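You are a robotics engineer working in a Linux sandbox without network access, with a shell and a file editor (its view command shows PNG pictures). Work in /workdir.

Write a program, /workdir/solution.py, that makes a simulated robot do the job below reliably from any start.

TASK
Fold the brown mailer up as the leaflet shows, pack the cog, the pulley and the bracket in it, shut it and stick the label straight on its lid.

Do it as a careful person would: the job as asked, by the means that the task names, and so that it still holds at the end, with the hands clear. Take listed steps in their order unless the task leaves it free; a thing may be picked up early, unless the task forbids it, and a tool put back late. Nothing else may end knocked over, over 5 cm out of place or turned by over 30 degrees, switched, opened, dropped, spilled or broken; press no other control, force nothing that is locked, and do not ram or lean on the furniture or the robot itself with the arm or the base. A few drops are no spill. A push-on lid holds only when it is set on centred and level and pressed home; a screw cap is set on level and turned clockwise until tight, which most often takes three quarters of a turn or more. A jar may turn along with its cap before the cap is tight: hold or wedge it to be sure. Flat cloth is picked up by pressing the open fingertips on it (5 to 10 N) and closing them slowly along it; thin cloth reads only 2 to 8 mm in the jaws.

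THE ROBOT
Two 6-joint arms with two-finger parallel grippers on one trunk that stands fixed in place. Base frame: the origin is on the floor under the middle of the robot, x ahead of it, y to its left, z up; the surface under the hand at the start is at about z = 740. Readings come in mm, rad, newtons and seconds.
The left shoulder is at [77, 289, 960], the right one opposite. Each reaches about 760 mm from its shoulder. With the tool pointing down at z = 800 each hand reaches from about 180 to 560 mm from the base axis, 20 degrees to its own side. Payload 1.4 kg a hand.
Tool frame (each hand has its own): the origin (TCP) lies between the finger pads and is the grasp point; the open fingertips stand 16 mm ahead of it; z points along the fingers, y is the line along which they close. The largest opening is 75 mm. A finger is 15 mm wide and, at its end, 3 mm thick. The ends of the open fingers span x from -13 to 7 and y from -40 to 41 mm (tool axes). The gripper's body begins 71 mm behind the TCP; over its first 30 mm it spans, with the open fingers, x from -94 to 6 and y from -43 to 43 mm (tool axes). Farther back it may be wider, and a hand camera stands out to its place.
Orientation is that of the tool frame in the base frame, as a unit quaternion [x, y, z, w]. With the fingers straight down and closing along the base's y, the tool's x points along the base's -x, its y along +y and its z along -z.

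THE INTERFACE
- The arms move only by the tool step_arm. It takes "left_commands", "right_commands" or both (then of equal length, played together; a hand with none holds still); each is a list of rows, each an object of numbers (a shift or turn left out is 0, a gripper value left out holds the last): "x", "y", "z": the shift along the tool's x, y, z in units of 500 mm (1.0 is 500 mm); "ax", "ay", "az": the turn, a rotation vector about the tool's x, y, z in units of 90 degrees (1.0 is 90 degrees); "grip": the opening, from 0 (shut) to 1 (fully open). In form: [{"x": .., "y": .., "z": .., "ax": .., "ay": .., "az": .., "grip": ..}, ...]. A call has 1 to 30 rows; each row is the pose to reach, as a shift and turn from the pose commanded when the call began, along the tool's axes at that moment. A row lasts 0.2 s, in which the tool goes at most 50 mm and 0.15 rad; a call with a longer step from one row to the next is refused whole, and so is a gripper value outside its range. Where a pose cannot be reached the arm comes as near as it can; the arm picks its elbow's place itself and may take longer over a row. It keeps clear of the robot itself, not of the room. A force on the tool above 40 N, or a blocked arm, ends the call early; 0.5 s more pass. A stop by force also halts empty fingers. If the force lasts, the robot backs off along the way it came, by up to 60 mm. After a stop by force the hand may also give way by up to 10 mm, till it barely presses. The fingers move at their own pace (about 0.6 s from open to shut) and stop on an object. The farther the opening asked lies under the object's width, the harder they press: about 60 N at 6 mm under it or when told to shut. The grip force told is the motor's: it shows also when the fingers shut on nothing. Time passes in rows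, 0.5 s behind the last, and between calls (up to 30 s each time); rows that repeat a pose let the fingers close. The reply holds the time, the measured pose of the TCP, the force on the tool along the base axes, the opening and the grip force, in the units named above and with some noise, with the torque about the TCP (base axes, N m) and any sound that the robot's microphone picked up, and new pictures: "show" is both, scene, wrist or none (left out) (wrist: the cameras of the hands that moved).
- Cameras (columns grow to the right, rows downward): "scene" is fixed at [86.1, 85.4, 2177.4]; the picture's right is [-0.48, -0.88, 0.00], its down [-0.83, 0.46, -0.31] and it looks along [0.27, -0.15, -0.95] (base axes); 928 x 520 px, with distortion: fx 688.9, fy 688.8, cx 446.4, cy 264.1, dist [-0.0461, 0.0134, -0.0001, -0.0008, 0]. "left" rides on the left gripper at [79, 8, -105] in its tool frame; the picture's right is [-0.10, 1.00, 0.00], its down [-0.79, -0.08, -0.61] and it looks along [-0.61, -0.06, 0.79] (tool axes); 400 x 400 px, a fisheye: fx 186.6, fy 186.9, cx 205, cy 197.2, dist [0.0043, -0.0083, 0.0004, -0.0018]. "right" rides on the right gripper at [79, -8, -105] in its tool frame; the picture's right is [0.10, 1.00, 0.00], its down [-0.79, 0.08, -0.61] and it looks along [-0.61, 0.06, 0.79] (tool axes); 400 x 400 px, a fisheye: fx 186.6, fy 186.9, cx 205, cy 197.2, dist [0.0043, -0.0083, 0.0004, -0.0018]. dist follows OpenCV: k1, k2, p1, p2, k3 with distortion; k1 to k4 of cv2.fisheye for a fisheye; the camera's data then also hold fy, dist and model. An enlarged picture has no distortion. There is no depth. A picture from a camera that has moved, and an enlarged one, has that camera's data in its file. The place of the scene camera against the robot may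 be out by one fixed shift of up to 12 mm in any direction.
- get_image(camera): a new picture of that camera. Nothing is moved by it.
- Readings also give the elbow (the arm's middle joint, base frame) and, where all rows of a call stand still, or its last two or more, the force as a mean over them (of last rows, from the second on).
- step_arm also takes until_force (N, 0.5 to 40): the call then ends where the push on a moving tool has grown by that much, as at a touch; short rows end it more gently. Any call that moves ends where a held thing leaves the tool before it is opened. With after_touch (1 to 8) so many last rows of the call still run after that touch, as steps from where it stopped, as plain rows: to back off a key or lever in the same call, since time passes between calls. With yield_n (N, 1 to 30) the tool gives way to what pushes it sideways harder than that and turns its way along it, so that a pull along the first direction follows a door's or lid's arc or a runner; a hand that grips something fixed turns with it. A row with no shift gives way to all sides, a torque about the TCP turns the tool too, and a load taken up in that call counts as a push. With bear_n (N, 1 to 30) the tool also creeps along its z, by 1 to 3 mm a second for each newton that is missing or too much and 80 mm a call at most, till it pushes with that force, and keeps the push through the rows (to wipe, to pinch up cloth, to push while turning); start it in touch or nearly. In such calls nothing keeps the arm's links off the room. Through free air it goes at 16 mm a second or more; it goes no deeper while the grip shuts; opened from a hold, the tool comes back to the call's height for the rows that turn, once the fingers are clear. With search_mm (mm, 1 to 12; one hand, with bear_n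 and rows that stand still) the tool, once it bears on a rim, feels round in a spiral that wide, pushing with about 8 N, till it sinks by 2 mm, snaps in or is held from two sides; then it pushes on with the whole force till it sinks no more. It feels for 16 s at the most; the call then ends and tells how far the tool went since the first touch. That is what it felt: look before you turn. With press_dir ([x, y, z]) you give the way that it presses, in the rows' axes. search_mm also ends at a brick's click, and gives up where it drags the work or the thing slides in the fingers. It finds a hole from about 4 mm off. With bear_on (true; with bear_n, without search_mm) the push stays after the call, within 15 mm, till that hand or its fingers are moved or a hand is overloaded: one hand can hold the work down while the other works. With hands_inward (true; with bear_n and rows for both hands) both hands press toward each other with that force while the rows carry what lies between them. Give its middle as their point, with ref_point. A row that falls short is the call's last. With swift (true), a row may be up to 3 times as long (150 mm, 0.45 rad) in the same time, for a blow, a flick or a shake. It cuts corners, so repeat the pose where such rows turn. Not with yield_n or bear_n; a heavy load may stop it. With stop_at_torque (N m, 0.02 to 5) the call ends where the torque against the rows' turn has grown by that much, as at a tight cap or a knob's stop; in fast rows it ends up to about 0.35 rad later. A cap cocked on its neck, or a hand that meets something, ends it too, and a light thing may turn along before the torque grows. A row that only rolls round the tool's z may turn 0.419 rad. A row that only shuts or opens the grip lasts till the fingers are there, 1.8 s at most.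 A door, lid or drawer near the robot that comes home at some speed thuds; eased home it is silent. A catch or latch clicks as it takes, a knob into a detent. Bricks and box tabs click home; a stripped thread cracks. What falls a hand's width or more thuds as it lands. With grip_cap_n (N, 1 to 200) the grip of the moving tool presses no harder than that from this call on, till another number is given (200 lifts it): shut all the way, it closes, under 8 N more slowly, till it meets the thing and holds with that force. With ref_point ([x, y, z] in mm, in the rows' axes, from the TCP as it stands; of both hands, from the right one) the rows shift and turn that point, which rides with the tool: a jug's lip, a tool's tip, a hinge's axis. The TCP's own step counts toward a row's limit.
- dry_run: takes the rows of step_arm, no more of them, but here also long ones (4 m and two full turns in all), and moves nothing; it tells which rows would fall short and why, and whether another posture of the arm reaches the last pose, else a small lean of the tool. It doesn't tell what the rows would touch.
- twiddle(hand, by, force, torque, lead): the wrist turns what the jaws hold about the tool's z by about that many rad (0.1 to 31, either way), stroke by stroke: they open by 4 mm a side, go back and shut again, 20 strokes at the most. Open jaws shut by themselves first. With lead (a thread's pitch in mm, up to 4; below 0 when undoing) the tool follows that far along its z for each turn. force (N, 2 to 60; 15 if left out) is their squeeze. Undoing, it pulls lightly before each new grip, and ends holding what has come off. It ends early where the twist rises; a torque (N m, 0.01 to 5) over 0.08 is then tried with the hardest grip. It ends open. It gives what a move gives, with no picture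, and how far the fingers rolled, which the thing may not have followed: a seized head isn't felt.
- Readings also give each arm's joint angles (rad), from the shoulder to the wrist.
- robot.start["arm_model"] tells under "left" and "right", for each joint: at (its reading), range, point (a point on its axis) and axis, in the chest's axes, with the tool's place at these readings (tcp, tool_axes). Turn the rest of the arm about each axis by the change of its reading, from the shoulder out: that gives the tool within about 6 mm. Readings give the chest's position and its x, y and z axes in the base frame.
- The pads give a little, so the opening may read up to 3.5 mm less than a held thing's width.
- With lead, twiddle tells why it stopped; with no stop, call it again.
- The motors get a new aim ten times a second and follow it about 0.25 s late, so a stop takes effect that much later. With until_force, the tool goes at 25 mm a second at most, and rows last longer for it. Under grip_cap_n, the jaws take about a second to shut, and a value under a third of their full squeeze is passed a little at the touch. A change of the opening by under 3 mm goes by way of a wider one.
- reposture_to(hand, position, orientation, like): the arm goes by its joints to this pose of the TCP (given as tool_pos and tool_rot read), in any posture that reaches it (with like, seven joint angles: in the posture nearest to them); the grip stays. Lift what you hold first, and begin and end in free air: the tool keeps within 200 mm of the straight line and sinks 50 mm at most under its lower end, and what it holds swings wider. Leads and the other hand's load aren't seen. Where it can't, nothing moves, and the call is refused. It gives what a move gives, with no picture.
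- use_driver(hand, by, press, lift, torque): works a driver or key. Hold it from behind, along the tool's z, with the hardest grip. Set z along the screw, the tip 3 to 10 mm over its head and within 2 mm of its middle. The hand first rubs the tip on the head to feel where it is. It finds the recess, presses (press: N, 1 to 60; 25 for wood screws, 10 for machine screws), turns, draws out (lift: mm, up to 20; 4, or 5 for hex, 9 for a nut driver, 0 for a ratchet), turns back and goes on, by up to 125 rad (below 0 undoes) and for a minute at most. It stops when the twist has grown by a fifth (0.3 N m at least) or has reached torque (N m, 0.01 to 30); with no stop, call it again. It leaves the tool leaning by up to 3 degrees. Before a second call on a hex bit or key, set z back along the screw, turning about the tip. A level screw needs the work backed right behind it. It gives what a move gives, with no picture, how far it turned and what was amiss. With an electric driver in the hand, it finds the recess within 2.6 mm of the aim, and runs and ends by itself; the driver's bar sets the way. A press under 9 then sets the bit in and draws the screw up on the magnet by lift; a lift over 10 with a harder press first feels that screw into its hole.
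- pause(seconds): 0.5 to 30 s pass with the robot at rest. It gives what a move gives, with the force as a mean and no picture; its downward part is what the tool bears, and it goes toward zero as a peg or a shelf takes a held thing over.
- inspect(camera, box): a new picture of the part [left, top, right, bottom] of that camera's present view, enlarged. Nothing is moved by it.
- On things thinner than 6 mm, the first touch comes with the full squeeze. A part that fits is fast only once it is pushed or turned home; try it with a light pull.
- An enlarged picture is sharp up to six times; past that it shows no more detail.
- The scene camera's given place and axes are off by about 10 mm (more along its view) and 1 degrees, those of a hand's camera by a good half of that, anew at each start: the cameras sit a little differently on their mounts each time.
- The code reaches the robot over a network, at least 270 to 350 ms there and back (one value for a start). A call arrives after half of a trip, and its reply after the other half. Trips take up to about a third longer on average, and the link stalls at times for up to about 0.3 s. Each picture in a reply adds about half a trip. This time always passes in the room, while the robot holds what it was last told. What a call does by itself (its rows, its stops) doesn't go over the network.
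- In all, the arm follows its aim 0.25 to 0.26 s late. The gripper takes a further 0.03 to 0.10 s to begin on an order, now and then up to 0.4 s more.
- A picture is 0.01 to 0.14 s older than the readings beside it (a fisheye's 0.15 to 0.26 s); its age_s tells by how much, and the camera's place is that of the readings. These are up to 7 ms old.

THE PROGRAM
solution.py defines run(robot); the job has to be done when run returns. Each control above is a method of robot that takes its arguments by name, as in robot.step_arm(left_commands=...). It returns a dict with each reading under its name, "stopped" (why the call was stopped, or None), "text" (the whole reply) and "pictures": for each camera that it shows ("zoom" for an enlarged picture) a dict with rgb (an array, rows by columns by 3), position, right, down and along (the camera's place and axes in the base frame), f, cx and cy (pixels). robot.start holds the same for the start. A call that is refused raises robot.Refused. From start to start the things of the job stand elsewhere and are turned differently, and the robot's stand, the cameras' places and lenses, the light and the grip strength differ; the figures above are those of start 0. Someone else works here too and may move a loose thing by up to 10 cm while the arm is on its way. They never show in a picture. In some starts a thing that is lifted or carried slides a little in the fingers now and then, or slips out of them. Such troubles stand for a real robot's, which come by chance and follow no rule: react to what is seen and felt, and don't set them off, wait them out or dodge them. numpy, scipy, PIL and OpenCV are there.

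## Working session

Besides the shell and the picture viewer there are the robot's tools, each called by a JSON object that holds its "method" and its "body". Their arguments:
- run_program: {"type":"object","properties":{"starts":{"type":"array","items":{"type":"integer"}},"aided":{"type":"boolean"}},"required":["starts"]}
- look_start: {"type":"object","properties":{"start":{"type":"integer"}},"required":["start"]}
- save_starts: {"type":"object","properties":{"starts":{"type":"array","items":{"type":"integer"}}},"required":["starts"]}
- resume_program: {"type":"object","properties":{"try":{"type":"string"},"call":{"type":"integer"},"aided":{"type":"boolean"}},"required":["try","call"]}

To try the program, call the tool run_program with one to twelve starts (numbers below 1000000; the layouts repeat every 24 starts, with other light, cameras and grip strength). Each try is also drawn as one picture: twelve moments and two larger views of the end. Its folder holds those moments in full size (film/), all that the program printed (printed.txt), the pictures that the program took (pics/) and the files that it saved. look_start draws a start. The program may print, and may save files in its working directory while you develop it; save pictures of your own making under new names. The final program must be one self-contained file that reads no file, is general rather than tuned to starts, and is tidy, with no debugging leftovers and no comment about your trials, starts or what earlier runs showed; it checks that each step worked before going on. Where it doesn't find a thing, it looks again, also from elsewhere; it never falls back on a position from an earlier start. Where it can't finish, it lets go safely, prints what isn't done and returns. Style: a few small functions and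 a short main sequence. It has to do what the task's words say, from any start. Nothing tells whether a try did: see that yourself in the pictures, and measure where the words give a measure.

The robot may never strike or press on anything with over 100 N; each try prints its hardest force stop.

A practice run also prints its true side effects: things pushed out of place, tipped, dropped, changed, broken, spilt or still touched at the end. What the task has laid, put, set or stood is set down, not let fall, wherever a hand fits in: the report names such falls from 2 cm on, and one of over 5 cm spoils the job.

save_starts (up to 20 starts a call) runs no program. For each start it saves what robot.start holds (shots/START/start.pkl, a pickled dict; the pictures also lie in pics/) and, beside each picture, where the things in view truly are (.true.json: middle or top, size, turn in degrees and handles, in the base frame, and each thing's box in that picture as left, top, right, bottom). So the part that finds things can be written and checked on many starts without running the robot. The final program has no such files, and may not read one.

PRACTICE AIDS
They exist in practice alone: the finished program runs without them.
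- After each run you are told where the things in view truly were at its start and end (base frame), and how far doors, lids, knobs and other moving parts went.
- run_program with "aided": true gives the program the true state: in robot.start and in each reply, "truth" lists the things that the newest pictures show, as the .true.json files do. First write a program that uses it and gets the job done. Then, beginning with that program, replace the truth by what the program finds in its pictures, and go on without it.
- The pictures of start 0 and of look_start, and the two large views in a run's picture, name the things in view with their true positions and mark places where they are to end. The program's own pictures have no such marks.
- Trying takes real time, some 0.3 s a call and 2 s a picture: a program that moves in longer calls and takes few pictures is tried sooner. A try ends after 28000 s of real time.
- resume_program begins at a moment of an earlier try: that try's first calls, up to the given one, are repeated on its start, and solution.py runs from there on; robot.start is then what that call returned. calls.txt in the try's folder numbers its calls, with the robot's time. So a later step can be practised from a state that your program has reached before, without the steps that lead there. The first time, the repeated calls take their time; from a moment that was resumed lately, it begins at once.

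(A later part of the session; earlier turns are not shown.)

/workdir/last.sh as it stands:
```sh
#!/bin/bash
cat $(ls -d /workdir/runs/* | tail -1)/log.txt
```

```bash
cd /workdir; cat dev/kin.py dev/box.py dev/cam.py dev/calib.py
```

```text
import cv2
import numpy as np
from scipy.spatial.transform import Rotation as Rot

# ---------------------------------------------------------------- geometry
HANDS = ('left', 'right')
SIDE = {'left': 1.0, 'right': -1.0}
EX, EY, EZ = np.eye(3)
TIP = np.array([0.0, 0.0, 16.0])            # middle of the shut fingertips, tool frame


def vec(*v):
    return np.array(v, float)


def unit(v):
    v = np.asarray(v, float)
    return v / np.linalg.norm(v, axis=-1, keepdims=True)


def rotation(rotvec):
    return cv2.Rodrigues(np.asarray(rotvec, float))[0]


def rotvec(R):
    half = vec(R[2, 1] - R[1, 2], R[0, 2] - R[2, 0], R[1, 0] - R[0, 1]) / 2
    sin, cos = np.linalg.norm(half), (np.trace(R) - 1) / 2
    return half * np.arctan2(sin, cos) / max(sin, 1e-30) if cos > -0.99 else Rot.from_matrix(R).as_rotvec()


def turn(axis, degrees):
    return rotation(np.asarray(axis, float) * np.radians(degrees))


def frame(R=np.eye(3), p=(0, 0, 0)):
    T = np.eye(4)
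    T[:3, :3], T[:3, 3] = R, p
    return T


def inverse(T):
    return frame(T[:3, :3].T, -T[:3, :3].T @ T[:3, 3])


def apply(T, points):
    return np.asarray(points, float) @ T[:3, :3].T + T[:3, 3]


def about(point, axis, degrees):
    R = turn(axis, degrees)
    return frame(R, point - R @ point)


def nudge(six):
    return frame(rotation(six[3:6]), six[:3])


def blend(A, B, t):
    R = A[:3, :3] @ rotation(t * rotvec(A[:3, :3].T @ B[:3, :3]))
    return frame(R, A[:3, 3] + t * (B[:3, 3] - A[:3, 3]))


def aim(z, x):
    """Tool axes with the fingers along z and the camera side as near to x as can be."""
    z = unit(z)
    x = unit(np.asarray(x, float) - z * np.dot(x, z))
    return np.column_stack([x, np.cross(z, x), z])


def wrap(degrees, period=360.0):
    return (degrees + period / 2) % period - period / 2


# ---------------------------------------------------------------- arm kinematics
Q_REST = vec(0, 0, np.pi / 2, np.pi / 2, np.pi / 2, 0)
Q_LOW = vec(-2.583, -1.536, 0.035, -1.536, 0.035, -2.059)
Q_HIGH = vec(3.019, 2.059, 3.054, 1.536, 3.107, 2.059)


def chain(hand, q):
    """Frames of the six links and of the fingertips at joint angles q."""
    s = SIDE[hand]
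    y = 300 * s
    joints = (((60, y, 919), -s * EZ), ((80, y, 960), EY), ((80, y, 1224), EY),
              ((325, y, 1284), EY), ((325, y, 1210), s * EX), ((325, y, 1175), s * EZ))
    T, points, axes = np.eye(4), [], []
    for (p, axis), angle in zip(joints, np.degrees(q - Q_REST)):
        points.append(apply(T, p))
        axes.append(T[:3, :3] @ axis)
        T = T @ about(vec(*p), axis, angle)
    tips = T @ frame(np.diag([-1.0, 1, -1]), (281, y, 1043.7 - TIP[2]))
    return np.array(points), np.array(axes), tips


def jacobian(points, axes, p):
    return np.vstack([np.cross(axes, p - points).T, axes.T])


def solve_arm(hand, T, q=None):
    """Joint angles that put the fingertips at T, and by how much (rad) they stay inside their ranges."""
    if q is None:
        d = T[:3, 3] - 170 * T[:3, 2] - 44 * T[:3, 0] - vec(60, 300 * SIDE[hand], 0)
        q = vec(-SIDE[hand] * np.arctan2(d[1], d[0]), 0.6, 1.6, 0.8, np.pi / 2, 0)
    for _ in range(60):
        points, axes, now = chain(hand, q)
        error = np.r_[(T[:3, 3] - now[:3, 3]) / 300, rotvec(T[:3, :3] @ now[:3, :3].T)]
        if np.abs(error).max() < 1e-4:
            q[5] = wrap(q[5], 2 * np.pi)
            return q, min((q - Q_LOW).min(), (Q_HIGH - q).min(), q[2] - 0.3)
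        J = jacobian(points, axes, now[:3, 3]) / vec(300, 300, 300, 1, 1, 1)[:, None]
        step = np.linalg.solve(J.T @ J + 1e-3 * np.eye(6), J.T @ error)
        q = q + step / max(1.0, np.abs(step).max() / 0.4)
    return q, -1.0
from kin import *
import cv2
from scipy.optimize import least_squares

# ---------------------------------------------------------------- the mailer
# Box frame: origin on the table under the middle of the floor panel, x to the right wall, y to the lid.
TABLE = 740.0
CARD = 2.8
HALF_LENGTH, HALF_DEPTH, WALL = 93.2, 51.5, 68.0
EAR_FOLD, WING_FOLD, LID_FOLD, TUCK_FOLD = 89.9, 82.2, 119.5, 219.3


def mirrored(points, sx, sy):
    points = np.array(points, float) * (sx, sy)
    return points if sx * sy > 0 else points[::-1]


def both_halves(right_half):
    return np.vstack([right_half, mirrored(right_half, -1, 1)])


def cut_panels():
    """Each panel of the flat blank: its parent, a point on its crease, the crease's axis and its outline."""
    ear = [(89.9, 54.4), (133, 54.4), (136.8, 58), (136.8, 100.9), (112.5, 115.3), (89.9, 116.9)]
    wing = [(82.2, 121.6), (91.4, 122.7), (101.2, 126.1), (111.2, 132.1), (120.9, 140), (130.5, 150.5),
            (140.4, 163.6), (140.4, 190.8), (82.2, 212.1)]
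    notch = [(0, -108.2), (6, -109.3), (9.6, -113), (10.9, -119.3)]
    panels = {
        'floor': (None, None, None, both_halves([(HALF_LENGTH, -HALF_DEPTH), (HALF_LENGTH, HALF_DEPTH)])),
        'front': ('floor', (0, -HALF_DEPTH), -EX, both_halves(notch + [(90.5, -119.3), (90.5, -HALF_DEPTH)])[:-1]),
        'back': ('floor', (0, HALF_DEPTH), EX, both_halves([(90.5, HALF_DEPTH), (90.5, LID_FOLD)])),
        'lid': ('back', (0, LID_FOLD), EX, both_halves([(WING_FOLD, LID_FOLD), (WING_FOLD, TUCK_FOLD)])),
        'tuck': ('lid', (0, TUCK_FOLD), EX, both_halves(
            [(77, TUCK_FOLD), (77, 256.6), (75.4, 266), (69.8, 274.6), (61.4, 280.2), (51.6, 282.1)])),
    }
    for s, side in ((-1, 'left'), (1, 'right')):
        def add(name, parent, fold, outline, sy=1):
            panels[f'{side} {name}'] = (parent, (s * fold, 0), -s * EY, mirrored(outline, s, sy))
        add('front ear', 'front', EAR_FOLD, ear, -1)
        add('back ear', 'back', EAR_FOLD, ear)
        add('outer', 'floor', HALF_LENGTH, [(93.2, -52.7), (161.3, -52.7), (161.3, 52.7), (93.2, 52.7)])
        add('top', f'{side} outer', 161.3, [(161.3, -49), (168.1, -48.7), (168.1, 48.7), (161.3, 49)])
        add('inner', f'{side} top', 168.1, [(168.1, -48.7), (232.5, -45.6), (232.5, -9.7), (235.4, -8.4),
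                                            (235.4, 8.4), (232.5, 9.7), (232.5, 45.6), (168.1, 48.7)])
        add('wing', 'lid', WING_FOLD, wing)
    return panels


PANELS = cut_panels()


def panel_frames(folds):
    """Where each panel's flat coordinates go, in the box frame, with the creases at these angles."""
    frames = {'floor': np.eye(4)}
    for name, (parent, point, axis, _) in list(PANELS.items())[1:]:
        frames[name] = frames[parent] @ about(vec(*point, CARD / 2), axis, folds.get(name, 0.0))
    return frames


def on_blank(points):
    return np.array([any(cv2.pointPolygonTest(np.float32(panel[3]), (float(x), float(y)), False) >= 0
                         for panel in PANELS.values()) for x, y in points])


def rim(outline, step):
    """Points spread along a counter-clockwise outline, and their outward normals."""
    points, normals = [], []
    for a, b in zip(outline, np.roll(outline, -1, 0)):
        n = int(np.linalg.norm(b - a) / step)
        for t in (np.arange(n) + 0.5) / max(n, 1):
            points.append(a + t * (b - a))
            normals.append(unit((b[1] - a[1], a[0] - b[0])))
    return np.reshape(points, (-1, 2)), np.reshape(normals, (-1, 2))


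def blank_rim():
    points, normals = map(np.vstack, zip(*(rim(panel[3], 5) for panel in PANELS.values())))
    free = ~on_blank(points + normals) & ~on_blank(points + 10 * normals)
    return np.pad(points[free], ((0, 0), (0, 1))), np.pad(normals[free], ((0, 0), (0, 1)))


RIM, RIM_NORMALS = blank_rim()
from box import *

# ---------------------------------------------------------------- pictures
class View:
    """A picture with its lens and the pose of its camera."""

    def __init__(self, picture, pose=None):
        self.rgb = picture['rgb'].astype(np.float32)
        self.focal = vec(picture['f'], picture.get('fy', picture['f']))
        self.centre = vec(picture['cx'], picture['cy'])
        self.dist = np.asarray(picture.get('dist', np.zeros(5)), float)
        self.fisheye = picture.get('model') == 'fisheye'
        axes = np.column_stack([picture[k] for k in ('right', 'down', 'along')])
        self.pose = frame(Rot.from_matrix(axes).as_matrix(), picture['position']) if pose is None else pose

    def project(self, points, pose=None):
        p = apply(inverse(self.pose if pose is None else pose), points)
        k = self.dist
        if self.fisheye:
            r = np.hypot(p[..., 0], p[..., 1]) + 1e-9
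            a = np.arctan2(r, p[..., 2])
            a2 = np.minimum(a * a, 1.8)
            xy = p[..., :2] * (a * (1 + a2 * (k[0] + a2 * (k[1] + a2 * (k[2] + a2 * k[3])))) / r)[..., None]
        else:
            x, y = p[..., 0] / p[..., 2], p[..., 1] / p[..., 2]
            r2 = np.minimum(x * x + y * y, 3.0)
            s = 1 + r2 * (k[0] + r2 * (k[1] + r2 * k[4]))
            xy = np.stack([x * s + 2 * k[2] * x * y + k[3] * (r2 + 2 * x * x),
                           y * s + k[2] * (r2 + 2 * y * y) + 2 * k[3] * x * y], -1)
        return xy * self.focal + self.centre

    def holds(self, pixels, margin=3):
        size = vec(*self.rgb.shape[1::-1])
        inside = np.all((pixels >= margin) & (pixels <= size - 1 - margin), -1)
        if self.fisheye:
            inside &= np.linalg.norm(pixels - self.centre, axis=-1) < size[0] / 2 - margin
        return inside

    def chroma(self, blur=0.8):
        log = np.log(cv2.GaussianBlur(self.rgb, (0, 0), blur) + 4)
        return log[..., :2] - log[..., 1:]


def sample(image, pixels):
    return cv2.remap(image, np.float32(pixels), None, cv2.INTER_LINEAR, borderMode=cv2.BORDER_REPLICATE)


def across(view, points, along, outward):
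    """Pixels of edge points, and the picture's directions across the edge, pointing outward."""
    at = view.project(points)
    t = view.project(points + 0.5 * along) - at
    n = unit(np.column_stack([t[:, 1], -t[:, 0]]) + 1e-9)
    sign = np.sign(np.sum(n * (view.project(points + 0.5 * outward) - at), 1))
    return at, n * sign[:, None]


def step_along(score, at, normals, reach, width):
    """Where along each line a score map falls from high to low, and how clearly."""
    s = np.arange(-reach - width, reach + width + 0.01, 0.5)
    total = np.cumsum(sample(score, at[:, None] + normals[:, None] * s[None, :, None]), 1)
    w = int(2 * width)
    drop = (2 * total[:, w:-w] - total[:, :-2 * w] - total[:, 2 * w:]) / w
    return peak(drop, s[w:-w] + 0.25)


def peak(rows, s):
    i = np.clip(rows.argmax(1), 1, rows.shape[1] - 2)
    a, b, c = (rows[np.arange(len(rows)), i + d] for d in (-1, 0, 1))
    shift = np.clip(0.5 * (a - c) / np.minimum(a - 2 * b + c, -1e-9), -1, 1)
    return s[i] + shift * (s[1] - s[0]), np.where((b >= a) & (b >= c), b, 0.0)


def sharpest(view, at, normals, reach):
    """Where along each line the colour changes most, and by how much."""
    s = np.arange(-reach - 1, reach + 1.01, 0.5)
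    line = sample(view.rgb, at[:, None] + normals[:, None] * s[None, :, None])
    change = np.linalg.norm(line[:, 4:] - line[:, :-4], axis=2) / (np.linalg.norm(line.mean(1), axis=1)[:, None] + 20)
    return peak(change, s[2:-2])


def card_colour(view, box):
    grid = np.mgrid[-80:81:10, -90:200:10].reshape(2, -1).T
    pixels = view.project(apply(box, np.pad(grid, ((0, 0), (0, 1)))))
    pixels = pixels[view.holds(pixels)][None]
    lit = sample(view.rgb, pixels)[0, :, 0] > 70
    return np.median(sample(view.chroma(), pixels)[0][lit], 0)


def card_map(view, colour):
    d = (view.chroma() - colour) / vec(0.05, 0.11)
    return np.float32(1 / (1 + np.sum(d * d, -1) ** 2)) * (view.rgb[..., 0] > 35)


def blank_edges(view, box, card, reach):
    """Points of the flat blank's outline (box frame), the pixels where they show, and the edge's normals there."""
    eye = apply(inverse(box), view.pose[:3, 3])
    far_side = np.sum((eye - RIM) * RIM_NORMALS, 1) < 0
    points = RIM + np.outer(far_side, CARD * EZ)
    outward = RIM_NORMALS @ box[:3, :3].T
    at, normals = across(view, apply(box, points), np.cross(EZ, outward), outward)
    offset, clear = step_along(card, at, normals, reach, max(3, reach // 2))
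    found = at + normals * offset[:, None]
    if reach <= 4:
        offset, change = sharpest(view, found, normals, 1.5)
        found, clear = found + normals * offset[:, None], clear * (change > 0)
    beyond = sample(view.rgb, (found + 3 * normals)[None])[0]
    within = sample(view.rgb, (found - 3 * normals)[None])[0]
    good = (clear > 0.4) & view.holds(found, 6) & (beyond[:, 0] > 0.7 * within[:, 0])
    return points[good], found[good], normals[good]


def edge_errors(view, pose, box, edges):
    points, found, normals = edges
    return np.sum((view.project(apply(box, points), pose) - found) * normals, 1)


def place_camera(view, box, reaches=(24, 16, 12, 8, 6, 4, 3, 3)):
    """Move the view's camera till the flat blank at this pose fits the picture. Gives the edges that agree."""
    first = view.pose
    for reach in reaches:
        edges = blank_edges(view, box, card_map(view, card_colour(view, box)), reach)
        def errors(six):
            return np.r_[edge_errors(view, first @ nudge(six), box, edges) / (reach / 8), six / vec(8, 8, 8, .08, .08, .08)]
        start = inverse(first) @ view.pose
        fit = least_squares(errors, np.r_[start[:3, 3], rotvec(start[:3, :3])], loss='cauchy', x_scale=vec(1, 1, 1, .005, .005, .005))
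        view.pose = first @ nudge(fit.x)
    agree = np.abs(edge_errors(view, view.pose, box, edges)) < 1.2
    return tuple(e[agree] for e in edges)
from arm import *

# ---------------------------------------------------------------- calibration
FINGER_ENDS = np.array([(5.5, -38.7, -0.4), (5.5, 38.7, -0.4)])


def table_pose(x, y, yaw):
    return frame(turn(EZ, yaw), (x, y, TABLE))


def yaw_of(T):
    return np.degrees(np.arctan2(T[1, 0], T[0, 0]))


def finger_ends(view):
    """Pixels of the ends of the two open fingers, in a view posed in the frame of the fingertips."""
    grey = cv2.GaussianBlur(view.rgb[..., 0], (0, 0), 0.7)
    found = []
    for end in FINGER_ENDS:
        at, root = view.project([end, end + vec(0, np.sign(end[1]) * 6, -45)])
        size = np.linalg.norm(at - root)
        rows, columns = np.indices(grey.shape)
        pixels = np.stack([columns, rows], -1)
        near = np.linalg.norm(pixels - at, axis=-1) < size
        dark, light = np.percentile(grey[near], (3, 60))
        _, parts, stats, _ = cv2.connectedComponentsWithStats(np.uint8(near & (grey < (dark + light) / 2)))
        finger = pixels[parts == 1 + stats[1:, cv2.CC_STAT_AREA].argmax()]
        way = (at - root) / size
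        reach = finger @ way
        last = finger[reach > reach.max() - size / 12].mean(0)
        found.append(last + way * (reach.max() + 0.4 - last @ way))
    return np.array(found)


def see_fingers(rig, hand):
    """An enlarged view of the open fingertips, its pose against the hand's camera, and their pixels in it."""
    whole = rig.robot.get_image(camera=hand.name)['pictures'][hand.name]
    u, v = View(whole, hand.mount).project(FINGER_ENDS).mean(0)
    zoom = View(rig.robot.inspect(camera=hand.name, box=[int(x) for x in (u - 72, v - 72, u + 72, v + 72)])['pictures']['zoom'])
    swing = frame(View(whole).pose[:3, :3].T @ zoom.pose[:3, :3])
    zoom.pose = hand.mount @ swing
    return zoom, swing, finger_ends(zoom)


def fit_arms(hands, sights, fingers, box):
    """Fit both arms' errors and the blank's pose to the camera poses seen against the blank, and to the fingertips."""
    size = ERROR_SPREAD.size
    loads = {hand: [gravity_torques(hand.name, q) for q, _ in sights[hand]] for hand in hands}
    known = {}

    def tips_for(hand, errors):
        key = (hand.name, errors[:4].tobytes())
        if key not in known:
            known[key] = [true_tips(hand.name, q, errors, load) for (q, _), load in zip(sights[hand], loads[hand])]
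        return known[key]

    def unpack(x):
        errors = [x[3 + i * size:3 + (i + 1) * size].reshape(ERROR_SPREAD.shape) * ERROR_SPREAD for i in range(len(hands))]
        return box @ frame(turn(EZ, x[2]), (x[0], x[1], 0)), errors

    def residuals(x):
        blank, all_errors = unpack(x)
        out = [x[3:]]
        for hand, errors in zip(hands, all_errors):
            mount = hand.mount @ nudge(errors[4])
            for tips, (_, camera) in zip(tips_for(hand, errors), sights[hand]):
                gap = inverse(tips) @ blank @ camera @ inverse(mount)
                out += [gap[:3, 3] / 0.7, rotvec(gap[:3, :3]) / 0.003]
            view, swing, pixels = fingers[hand]
            out.append((view.project(FINGER_ENDS, mount @ swing) - pixels).ravel() / view.focal[0] / 0.002)
        return np.concatenate(out)

    fit = least_squares(residuals, np.zeros(3 + len(hands) * size), loss='soft_l1', f_scale=2, max_nfev=15)
    blank, all_errors = unpack(fit.x)
    for hand, errors in zip(hands, all_errors):
        hand.errors = errors
    return blank, fit.fun[len(hands) * size:]
```

```bash
cd /workdir; cat dev/design.py dev/shape.py dev/dbg.py; cat t20.py 2>/dev/null || cat dev/t20.py; cat tile.py 2>/dev/null || cat dev/tile.py
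```

```text
from exp import *
def check(B,Sl,Sr,folds,touch=(),touchl=()):
    out=[];pp=[];pc=[]
    for h,St,t in (('left',Sl,touchl),('right',Sr,touch)):
        if St is None: continue
        flip=np.diag([-SIDE[h],1,1,1]);T=flip@St.pose@np.diag([1,-SIDE[h],1,1]);g=St.grip or 0
        q,m=solve_arm(h,B@T)
        if m==-1: return [(-100-np.linalg.norm((chain(h,q)[2]-B@T)[:3,3]),h[0]+':unreach')],[]
        p,a,tp=chain(h,q);qc=q if St.push is None else q+((B@flip)[:3,:3]@vec(*St.push))@jacobian(p,a,tp[:3,3])[:3]/1000/STIFFNESS
        ps=parts(h,q,g);pp.append(ps);pc.append(parts(h,qc,g));b=min(body_gap(ps),body_gap(pc[-1]));tb=table_gap([p for p in ps if p[0][-1] not in '01'])
        mm=np.r_[np.min([q-Q_LOW,Q_HIGH-q,qc-Q_LOW,Q_HIGH-qc],0),min(q[2],qc[2])-.6];j=np.argmin(mm)
        out+=[(mm[j]*100,f'{h[0]}:J{j+1}'),(b[0],f'{h[0]}:{b[1]}~robot'),(tb[0],f'{h[0]}:{tb[1]}~table')]+[(d,h[0]+':'+n) for d,n in panel_gaps(ps,B,folds,t)]
    if len(pp)==2: out+=[(g[0]-3,'/'.join(g[1:])) for g in both_gaps(pp,pc)]
    return sorted(out),pp
def show(out,n=4): return ', '.join(f'{k} {d:.0f}' for d,k in out[:n])
def render(B,pp,folds,az,el,size=330,scale=.6,c=(0,20,90),extra=()):
    Rv=turn(EX,-90+el)@turn(EZ,-az);im=np.full((size,size,3),235,np.uint8);zb=np.full((size,size),-1e9);I=inverse(B)
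    def poly(V,col):
        W=(V-vec(*c))@Rv.T;nn=sum(np.cross(W[i]-W[0],W[i+1]-W[0]) for i in range(1,len(W)-1));l=np.linalg.norm(nn)
        if l<1e-6: return
        nn/=l;px=np.c_[size/2+W[:,0]*scale,size/2-W[:,1]*scale];m=np.zeros((size,size),np.uint8);cv2.fillPoly(m,[np.int32(px)],1)
        if len(V)>3: cv2.polylines(m,[np.int32(px)],True,2)
        v,u=np.nonzero(m);z=np.clip(W[0,2]-(nn[0]*((u-size/2)/scale-W[0,0])+nn[1]*((size/2-v)/scale-W[0,1]))/(nn[2] if abs(nn[2])>1e-3 else 1e-3),W[:,2].min(),W[:,2].max())
        k=z>zb[v,u];zb[v[k],u[k]]=z[k];im[v[k],u[k]]=np.outer(np.where(m[v[k],u[k]]==2,.3,.5+.5*abs(nn@unit((.3,.5,.8)))),col)
    Fr=panel_frames(folds)
    for k,p in PANELS.items(): poly(apply(Fr[k],np.c_[p[3],np.full(len(p[3]),1.4)]),(90,160,220))
    for ps,col in zip(pp,((230,150,120),(130,200,130))):
        for n,cv,T in ps:
            V=apply(I@T,cv.v)
            for t in cv.tri: poly(V[t],col if n!='cam' else (60,60,230))
    return im
def search(fn,x0,sig,iters=150,cap=18,seed=0):
    rng=np.random.default_rng(seed);x0=vec(*x0);sig=vec(*sig)
    def cost(x):
        c=0.3*np.sum(((x-x0)/np.maximum(sig,1e-9))**2)
        for k in fn(x): c+=sum(max(0,cap-d)**2 for d,_ in check(*k)[0])/10
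        return c
    x=x0.copy();best=cost(x)
    for i in range(iters):
        y=x+sig*rng.normal(size=len(x))*(rng.random(len(x))<.5)*rng.choice([1,.5,.2]);c=cost(y)
        if c<best: x,best=y,c
    x=x.round();print('x',x,'cost',round(best,1));report(fn(x));return x
def report(keys,out=None,views=((20,35),)):
    ims=[]
    for k in keys:
        o,pp=check(*k);print('  ',show(o))
        if out: ims.append(np.vstack([render(k[0],pp,k[3],*v) for v in views]))
    if out: cv2.imwrite(out,np.hstack(ims))
from dbg import *
from scipy.spatial import ConvexHull, cKDTree
def boxpts(x,y,z): return np.array([(a,b,c) for a in x for b in y for c in z],float)
def cyl(a,b,r,n=12):
    a,b=vec(*a),vec(*b);M=aim(b-a,(.3,.5,.81))
    ring=np.array([M@(r*np.cos(t),r*np.sin(t),0) for t in np.arange(n)*2*np.pi/n]);return np.vstack([a+ring,b+ring])
SEC=[(0,-6,2.8),(-20,-22,7.5),(-50,-48,19),(-63,-92,26),(-75,-92,26)]
def links(hand,q):
    s=SIDE[hand];y=300*s
    joints = (((60, y, 919), -s * EZ), ((80, y, 960), EY), ((80, y, 1224), EY),((325, y, 1284), EY), ((325, y, 1210), s * EX), ((325, y, 1175), s * EZ))
    T=np.eye(4);o=[]
    for (p,a),an in zip(joints,np.degrees(q-Q_REST)):
        T=T@about(vec(*p),a,an);o.append(T@frame(p=(0,y,0)))
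    return o
class Cv:
    def __init__(s,pts,step=8):
        h=ConvexHull(pts);s.v=pts;s.tri=h.simplices;s.n=h.equations[:,:3];s.eq=np.unique(h.equations.round(5),axis=0)
        P=[]
        for t in pts[h.simplices]:
            n=int(max(np.linalg.norm(t-np.roll(t,1,0),axis=1))/step)+1
            P+=[(i*t[0]+j*t[1]+(n-i-j)*t[2])/n for i in range(n+1) for j in range(n+1-i)]
        P=np.array(P);_,i=np.unique(np.round(P/(step*.7)),axis=0,return_index=True);s.p=np.vstack([P[i],pts])
FING={sg:[Cv(np.vstack([boxpts((a[1],6),(0,sg*a[2]),(a[0],)),boxpts((b[1],6),(0,sg*b[2]),(b[0],))]),4 if a[0]==0 else 7) for a,b in zip(SEC,SEC[1:])] for sg in (-1,1)}
TOOL={'body':Cv(boxpts((-94,6),(-45,45),(-95,-75))),'motor':Cv(cyl((-44,0,-95),(-44,0,-212),29))}
CAM={h:{'cam':Cv(boxpts((73,97),(8*SIDE[h]-11,8*SIDE[h]+11),(-140,-116))),'stalk':Cv(cyl((-15,0,-130),(80,8*SIDE[h],-130),5,4))} for h in HANDS}
ARM={'j5':(3,Cv(cyl((345,0,1210),(400,0,1210),30))),'l4':(3,Cv(np.vstack([cyl((325,-32,1284),(325,32,1284),30),boxpts((365,390),(-25,25),(1235,))]))),
     'fore':(2,Cv(np.vstack([cyl((120,0,1284),(300,0,1284),28)]),14)),'elbow':(2,Cv(np.vstack([cyl((80,-45,1224),(80,45,1224),35),cyl((125,-35,1280),(125,35,1280),30)]),14)),'upper':(1,Cv(cyl((80,0,960),(80,0,1224),35),20))}
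def parts(hand,q,grip,T=None):
    Ls=links(hand,q);T0=chain(hand,q)[2];T=T0 if T is None else T;C=T@inverse(T0)
    o=[(f'f{"+" if sg>0 else "-"}{i}',c,T@frame(p=(0,sg*grip/2,0))) for sg in FING for i,c in enumerate(FING[sg])]
    o+=[(n,c,T) for n,c in {**TOOL,**CAM[hand]}.items()]
    return o+[(n,c,C@Ls[i]) for n,(i,c) in ARM.items()]
def cloud(ps): return np.vstack([apply(T,c.p) for n,c,T in ps]),np.concatenate([[n]*len(c.p) for n,c,T in ps])
def arm_gap(a,b):
    A,na=cloud(a);B,nb=cloud(b);d,i=cKDTree(A).query(B,distance_upper_bound=80);k=d.argmin()
    return (d[k],na[i[k]],nb[k]) if d[k]<80 else (80,'','')
def poly_dist(P,poly):
    a=poly;d=np.roll(poly,-1,0)-a;w=P[:,None]-a;t=np.clip((w*d).sum(2)/np.maximum((d*d).sum(1),1e-9),0,1)
    dist=np.linalg.norm(w-t[...,None]*d,axis=2).min(1)
    cr=((a[:,1]>P[:,None,1])!=(a[:,1]+d[:,1]>P[:,None,1]))&(w[...,0]<d[:,0]*w[...,1]/np.where(d[:,1]==0,1e-9,d[:,1]))
    return np.where(cr.sum(1)%2==1,0,dist)
def panel_gaps(ps,B,folds,touch=()):
    A,n=cloud([p for p in ps if p[0] not in('upper','elbow')]);A=apply(inverse(B),A);Fr=panel_frames(folds);out=[]
    tip=np.isin(n,('f+0','f-0'));fing=np.char.startswith(n,'f+')|np.char.startswith(n,'f-')
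    for k,p in PANELS.items():
        Q=apply(inverse(Fr[k]),A);Q[:,2]-=CARD/2;lo,hi=p[3].min(0)-30,p[3].max(0)+30
        m=(np.abs(Q[:,2])<30)&np.all((Q[:,:2]>lo)&(Q[:,:2]<hi),1)
        if k in touch: m&=~tip
        if k+'!' in touch: m&=~fing
        if abs(Fr[k][2,2]-1)<1e-3 and abs(Fr[k][2,3])<1: continue
        if not m.any(): continue
        d=np.hypot(poly_dist(Q[m,:2],p[3]),Q[m,2])-CARD/2+(8 if k in touch else 0);i=d.argmin();out.append((d[i],f'{n[m][i]}~{k}'))
    return out
from cam import *
import json,pickle,os,sys
np.set_printoptions(precision=2,suppress=True,linewidth=200)
NAMES={'front wall':'front','back wall':'back','lid':'lid','tuck flap':'tuck'}
for s in HANDS: NAMES.update({f'{s} front ear':f'{s} front ear',f'{s} back ear':f'{s} back ear',f'{s} outer wall':f'{s} outer',f'{s} wall top':f'{s} top',f'{s} inner wall':f'{s} inner',f'{s} lid wing':f'{s} wing'})
PIV={'front':(0,-51.5),'back':(0,51.5),'lid':(0,119.5),'tuck':(0,219.3)}
for sg,s in ((-1,'left'),(1,'right')): PIV.update({f'{s} front ear':(sg*89.9,-86.3),f'{s} back ear':(sg*89.9,86.3),f'{s} outer':(sg*93.2,0),f'{s} top':(sg*161.3,0),f'{s} inner':(sg*168.1,0),f'{s} wing':(sg*82.1,167.7)})
def true_folds(truth):
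    return {NAMES[t['name'][13:]]:t['now'] for t in truth if 'now' in t and t['name'].startswith('brown')}
def true_box(truth,flat=True):
    m=[t for t in truth if t['name']=='brown mailer'][0]
    A=[(0,0)];B=[m['centre'][:2]]
    for t in truth:
        if 'pivot' in t and t['name'].startswith('brown'):
            n=NAMES[t['name'][13:]]
            if flat or PANELS[n][0]=='floor': A.append(PIV[n]);B.append(t['pivot'][:2])
    A=np.pad(np.array(A,float),((0,0),(0,1)));B=np.array(B)
    f=lambda x:frame(turn(EZ,x[2]),(x[0],x[1],TABLE))
    r=least_squares(lambda x:np.r_[(apply(f(x),A)[:,:2]-B).ravel(),x[2]-m['yaw']],[*m['centre'][:2],m['yaw']])
    return f(r.x)
def xyyaw(B): return np.r_[B[:2,3],np.degrees(np.arctan2(B[1,0],B[0,0]))]
def draw_box(view,box,folds={},s=2,im=None,col=(0,255,255)):
    if im is None: im=cv2.resize(view.rgb[...,::-1].astype(np.uint8),None,fx=s,fy=s,interpolation=cv2.INTER_CUBIC)
    F=panel_frames(folds)
    for n,p in PANELS.items():
        o=p[3]; pts=np.vstack([a+np.linspace(0,1,8)[:,None]*(b-a) for a,b in zip(o,np.roll(o,-1,0))])
        px=view.project(apply(box@F[n],np.c_[pts,np.full(len(pts),CARD/2)]))
        cv2.polylines(im,[np.int32(((px+.5)*s-.5)*16)],True,col,1,cv2.LINE_AA,4)
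    return im

class Spy:
    """wraps the robot: counts calls, logs"""
    def __init__(s,robot,n0=0):
        s._r=robot; s.start=robot.start; s.Refused=robot.Refused; s.n=n0; s.last=robot.start; s.truth=robot.start.get('truth',[])
        s.folds={};s.told={}
        s.f=open('log.txt','a'); s.full=open('full.txt','a')
    def __getattr__(s,name):
        def call(**kw):
            r=getattr(s._r,name)(**kw); s.n+=1; s.last=r
            if 'truth' in r: s.truth=r['truth'];s.folds.update(true_folds(s.truth))
            s.full.write(f'#{s.n} {name} '+str({k:(len(v) if 'commands' in k else v) for k,v in kw.items()})+'\n'+r['text']+'\n'+s.state()+'\n'); s.full.flush()
            if r.get('stopped'): s.log('STOPPED',r['stopped'])
            for l in r['text'].split('\n'):
                if 'sound' in l or 'heard' in l or 'out of reach' in l: s.log(l.replace('out of reach, approached as far as the arm can','OOR'))
            return r
        return call
    def state(s):
        m=[t for t in s.truth if t['name']=='brown mailer']
        ab=lambda k:''.join(w[0] for w in k.split()).upper() if ' ' in k else k
        return (f"box{[int(x) for x in m[0]['centre']]} {m[0]['yaw']:.0f} t{m[0]['tilt']:.0f} " if m else '')+' '.join(f'{ab(k)}={v:.0f}' for k,v in sorted(true_folds(s.truth).items()) if abs(v)>.5)
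    def changes(s):
        m=[t for t in s.truth if t['name']=='brown mailer']
        ab=lambda k:''.join(w[0] for w in k.split()).upper() if ' ' in k else k
        now={ab(k):v for k,v in s.folds.items()}
        if m: now.update(X=m[0]['centre'][0],Y=m[0]['centre'][1],Z=m[0]['centre'][2]-741,yaw=m[0]['yaw'],tilt=m[0]['tilt'])
        ch={k:v for k,v in now.items() if abs(v-s.told.get(k,0))>1.2};s.told.update(ch)
        return ' '.join(f'{k}={v:.0f}' for k,v in sorted(ch.items()))
    def log(s,*a):
        print(f'#{s.n}',*a,file=s.f,flush=True)
import sys; sys.path.insert(0,'dev')
from design import *
def ear(sy):
  def fn(x):
    az0,d0,r0,az1,d1,r1=x
    B=table_pose(390,20,-90);H=Step(pointing((35,0,3),180,60,0,(6,0,0)),0,(0,0,-15))
    n='right back ear' if sy>0 else 'right front ear'
    for a in (-22,10,50,90,135):
        o=[np.interp(a,(0,135),v) for v in ((az0,az1),(d0,d1),(r0,r1))]
        p=arc((EAR_FOLD,sy*57.5,25),38,a-7,EX,-sy*EY)
        f={'right inner':25,'front':77,'back':76,'right back ear':77,n:max(a,0)}
        yield B,H,Step(pointing(p,*o),0),f,(n+'!',) if a>0 else ()
  return fn
ims=[]
for sy,x0 in ((1,(178,35,-60,170,38,-60)),(-1,(170,40,-20,175,42,-20))):
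    x=search(ear(sy),x0,(8,5,20,15,8,20),iters=70,cap=15)
import sys,cv2,numpy as np,glob
def tile(files,out,cols=2,w=928):
    ims=[]
    for f in files:
        im=cv2.imread(f) if isinstance(f,str) else f
        im=cv2.resize(im,(w,int(im.shape[0]*w/im.shape[1])),interpolation=cv2.INTER_AREA)
        if isinstance(f,str): cv2.putText(im,f.split('/')[-1],(4,16),0,0.55,(0,255,255),1,cv2.LINE_AA)
        ims.append(im)
    rows=[]
    for i in range(0,len(ims),cols):
        r=ims[i:i+cols]; h=max(m.shape[0] for m in r)
        r=[np.pad(m,((0,h-m.shape[0]),(0,0),(0,0))) for m in r]
        while len(r)<cols: r.append(np.zeros((h,w,3),np.uint8))
        rows.append(np.hstack(r))
    cv2.imwrite(out,np.vstack(rows))
if __name__=='__main__':
    tile(sys.argv[4:],sys.argv[1],int(sys.argv[2]),int(sys.argv[3]))
```

{"method": "resume_program", "body": {"try": "026_start14", "call": 419, "aided": true}}

```text
start 14: the program ran to its end; ended at 693 s after 112 calls; force stops 0; side effects: post box is still touched; picture: runs/037_start14/film.png
truly, at the start (base frame, mm): brown mailer middle [342.0, 29.0, 741.0], turned -108.0 degrees; cog middle [511.0, 156.0, 748.0], turned -55.0 degrees; brown mailer inside top [346.0, 28.0, 743.0], turned -108.0 degrees; pulley middle [432.0, 298.0, 748.0], turned 138.0 degrees; bracket middle [541.0, 264.0, 748.0], turned -125.0 degrees; label middle [510.0, -414.0, 815.0], turned -96.0 degrees; brown mailer right outer wall middle [302.0, -92.0, 741.0], turned to -0.0 degrees (shut 90.0, open 0.0); brown mailer right wall top middle [290.0, -127.0, 741.0], turned to -0.0 degrees (shut 90.0, open 0.0); brown mailer right inner wall middle [279.0, -162.0, 741.0], turned to -0.0 degrees (shut 90.0, open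 0.0); brown mailer right back ear middle [387.0, -104.0, 741.0], turned to 0.0 degrees (shut 90.0, open 0.0); brown mailer right front ear middle [227.0, -51.0, 741.0], turned to -0.0 degrees (shut 90.0, open 0.0); brown mailer back wall middle [424.0, 2.0, 741.0], turned to -0.0 degrees (shut 90.0, open 0.0); brown mailer right lid wing middle [469.0, -126.0, 741.0], turned to 0.0 degrees (shut 90.0, open 0.0); brown mailer front wall middle [262.0, 56.0, 741.0], turned to 0.0 degrees (shut 90.0, open 0.0); brown mailer lid middle [503.0, -24.0, 741.0], turned to -0.0 degrees (shut 90.0, open 0.0); brown mailer left back ear middle [458.0, 110.0, 741.0], turned to 0.0 degrees (shut 90.0, open 0.0)
truly, at the end (base frame, mm): brown mailer middle [368.0, -5.0, 741.0], turned -90.0 degrees; cog middle [511.0, 156.0, 748.0], turned -55.0 degrees; brown mailer inside top [372.0, -5.0, 743.0], turned -90.0 degrees; pulley middle [432.0, 298.0, 748.0], turned 138.0 degrees; bracket middle [541.0, 264.0, 748.0], turned -125.0 degrees; label middle [510.0, -414.0, 815.0], turned -96.0 degrees; brown mailer front wall middle [303.0, -5.0, 772.0], turned to 66.9 degrees (shut 90.0, open 0.0); brown mailer left front ear middle [324.0, 92.0, 780.0], turned to 73.3 degrees (shut 90.0, open 0.0); brown mailer back wall middle [434.0, -5.0, 773.0], turned to 65.5 degrees (shut 90.0, open 0.0); brown mailer left back ear middle [413.0, 92.0, 780.0], turned to 72.3 degrees (shut 90.0, open 0.0); brown mailer right inner wall middle [368.0, -161.0, 824.0], turned to 35.7 degrees (shut 90.0, open 0.0); brown mailer left outer wall middle [368.0, 123.0, 742.0], turned to 0.0 degrees (shut 90.0, open 0.0); brown mailer right wall top middle [368.0, -151.0, 789.0], turned to 0.2 degrees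 (shut 90.0, open 0.0); brown mailer right lid wing middle [469.0, -112.0, 848.0], turned to 0.6 degrees (shut 90.0, open 0.0); brown mailer left wall top middle [368.0, 160.0, 742.0], turned to 0.9 degrees (shut 90.0, open 0.0); brown mailer right front ear middle [324.0, -96.0, 780.0], turned to 86.3 degrees (shut 90.0, open 0.0)
truly, parts that move: brown mailer right outer wall turns from 90 (shut) to 0 (open) degrees: -0 at the start, -0 to 86.1 on the way, 86.1 at the end; brown mailer right wall top turns from 90 (shut) to 0 (open) degrees: -0 at the start, -0.7 to 13.7 on the way, 0.2 at the end; brown mailer right inner wall turns from 90 (shut) to 0 (open) degrees: -0 at the start, -0 to 78.7 on the way, 35.7 at the end; brown mailer right back ear turns from 90 (shut) to 0 (open) degrees: 0 at the start, -8.3 to 140.9 on the way, 87.5 at the end; brown mailer right front ear turns from 90 (shut) to 0 (open) degrees: -0 at the start, -16.6 to 162.6 on the way, 86.3 at the end; brown mailer back wall turns from 90 (shut) to 0 (open) degrees: -0 at the start, -0.3 to 83.4 on the way, 65.5 at the end; brown mailer right lid wing turns from 90 (shut) to 0 (open) degrees: 0 at the start, 0 to 0.7 on the way, 0.6 at the end; brown mailer front wall turns from 90 (shut) to 0 (open) degrees: 0 at the start, 0 to 142.8 on the way, 66.9 at the end
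```

```bash
cd /workdir; ./last.sh
```

```text
#420 look 
#449 back LBE=1 LI=47 LT=1 X=372 Y=-7 Z=7 back=41 front=27 tilt=7 yaw=-90
#449 stored
#453 look LI=39 LO=4 X=370 Y=-5 Z=0 back=34 tilt=0
#456 hook 55 -9 35 | 57 -9 38 | F 0.8 -5.4 5.8 | LFE=-6 LO=0 RFE=-6 front=138
#458 hook 55 -6 31 | 58 -6 35 | F 0.4 -5.4 8.9 | LFE=-17 RFE=-17 front=143
#460 look LFE=-4 RFE=-4 front=78
#463 stored
#466 tilted LI=46 LO=1 X=364 Z=27 tilt=30
#469 flat LI=50 LO=3 LT=3 X=369 Z=15 lid=3 tilt=6
#471 100 58 19 192 | 57 18 188 | F -0.3 1.9 0.2 | LBE=-1 X=367 Z=12 lid=6
#473 130 58 -71 151 | 59 -73 149 | F 0.6 1.3 0.9 | LI=49 LO=0 LT=1 Z=1 tilt=0
#475 136 58 -85 137 | 59 -89 133 | F -0.1 1.0 1.4 | 
#477 142 58 -98 122 | 59 -100 118 | F 0.2 3.4 0.2 | lid=10
#480 look RBE=-1 lid=1
#480 stored
#484 look LI=39 back=73
#484 stored
#487 110 81 18 23 | 78 21 25 | F 1.3 -0.4 1.3 | LBE=113 back=76
#489 142 63 29 23 | 66 34 23 | F 1.5 -0.8 0.7 | LBE=137 back=67
#492 look LBE=72
#495 110 81 -18 23 | 79 -26 21 | F 2.1 -0.7 1.1 | LFE=119
#497 142 63 -29 23 | 72 -34 15 | F 1.8 2.6 1.2 | LFE=137 LI=43 front=71
#500 look LFE=73 LI=39
#500 stored
#505 look lid=-2
#508 110 81 18 23 | 77 22 24 | F 1.5 -2.8 1.3 | RBE=115 back=73
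#510 142 63 29 23 | 63 34 23 | F 2.6 -2.9 1.0 | RBE=141 back=66
#513 look RBE=75
#516 110 81 -18 23 | 79 -25 20 | F 2.4 -1.9 0.8 | RFE=118 front=78
#518 142 63 -29 23 | 65 -46 14 | F -0.8 2.1 -0.7 | RFE=163 front=67
#521 look RFE=86
#521 stored
#529 raised 81 0 120 | 84 2 112 | F 2.5 -1.1 -4.2 | RBE=88 RFE=88 RI=24 RO=86
#531 look RFE=86 RI=36
#531 stored
```

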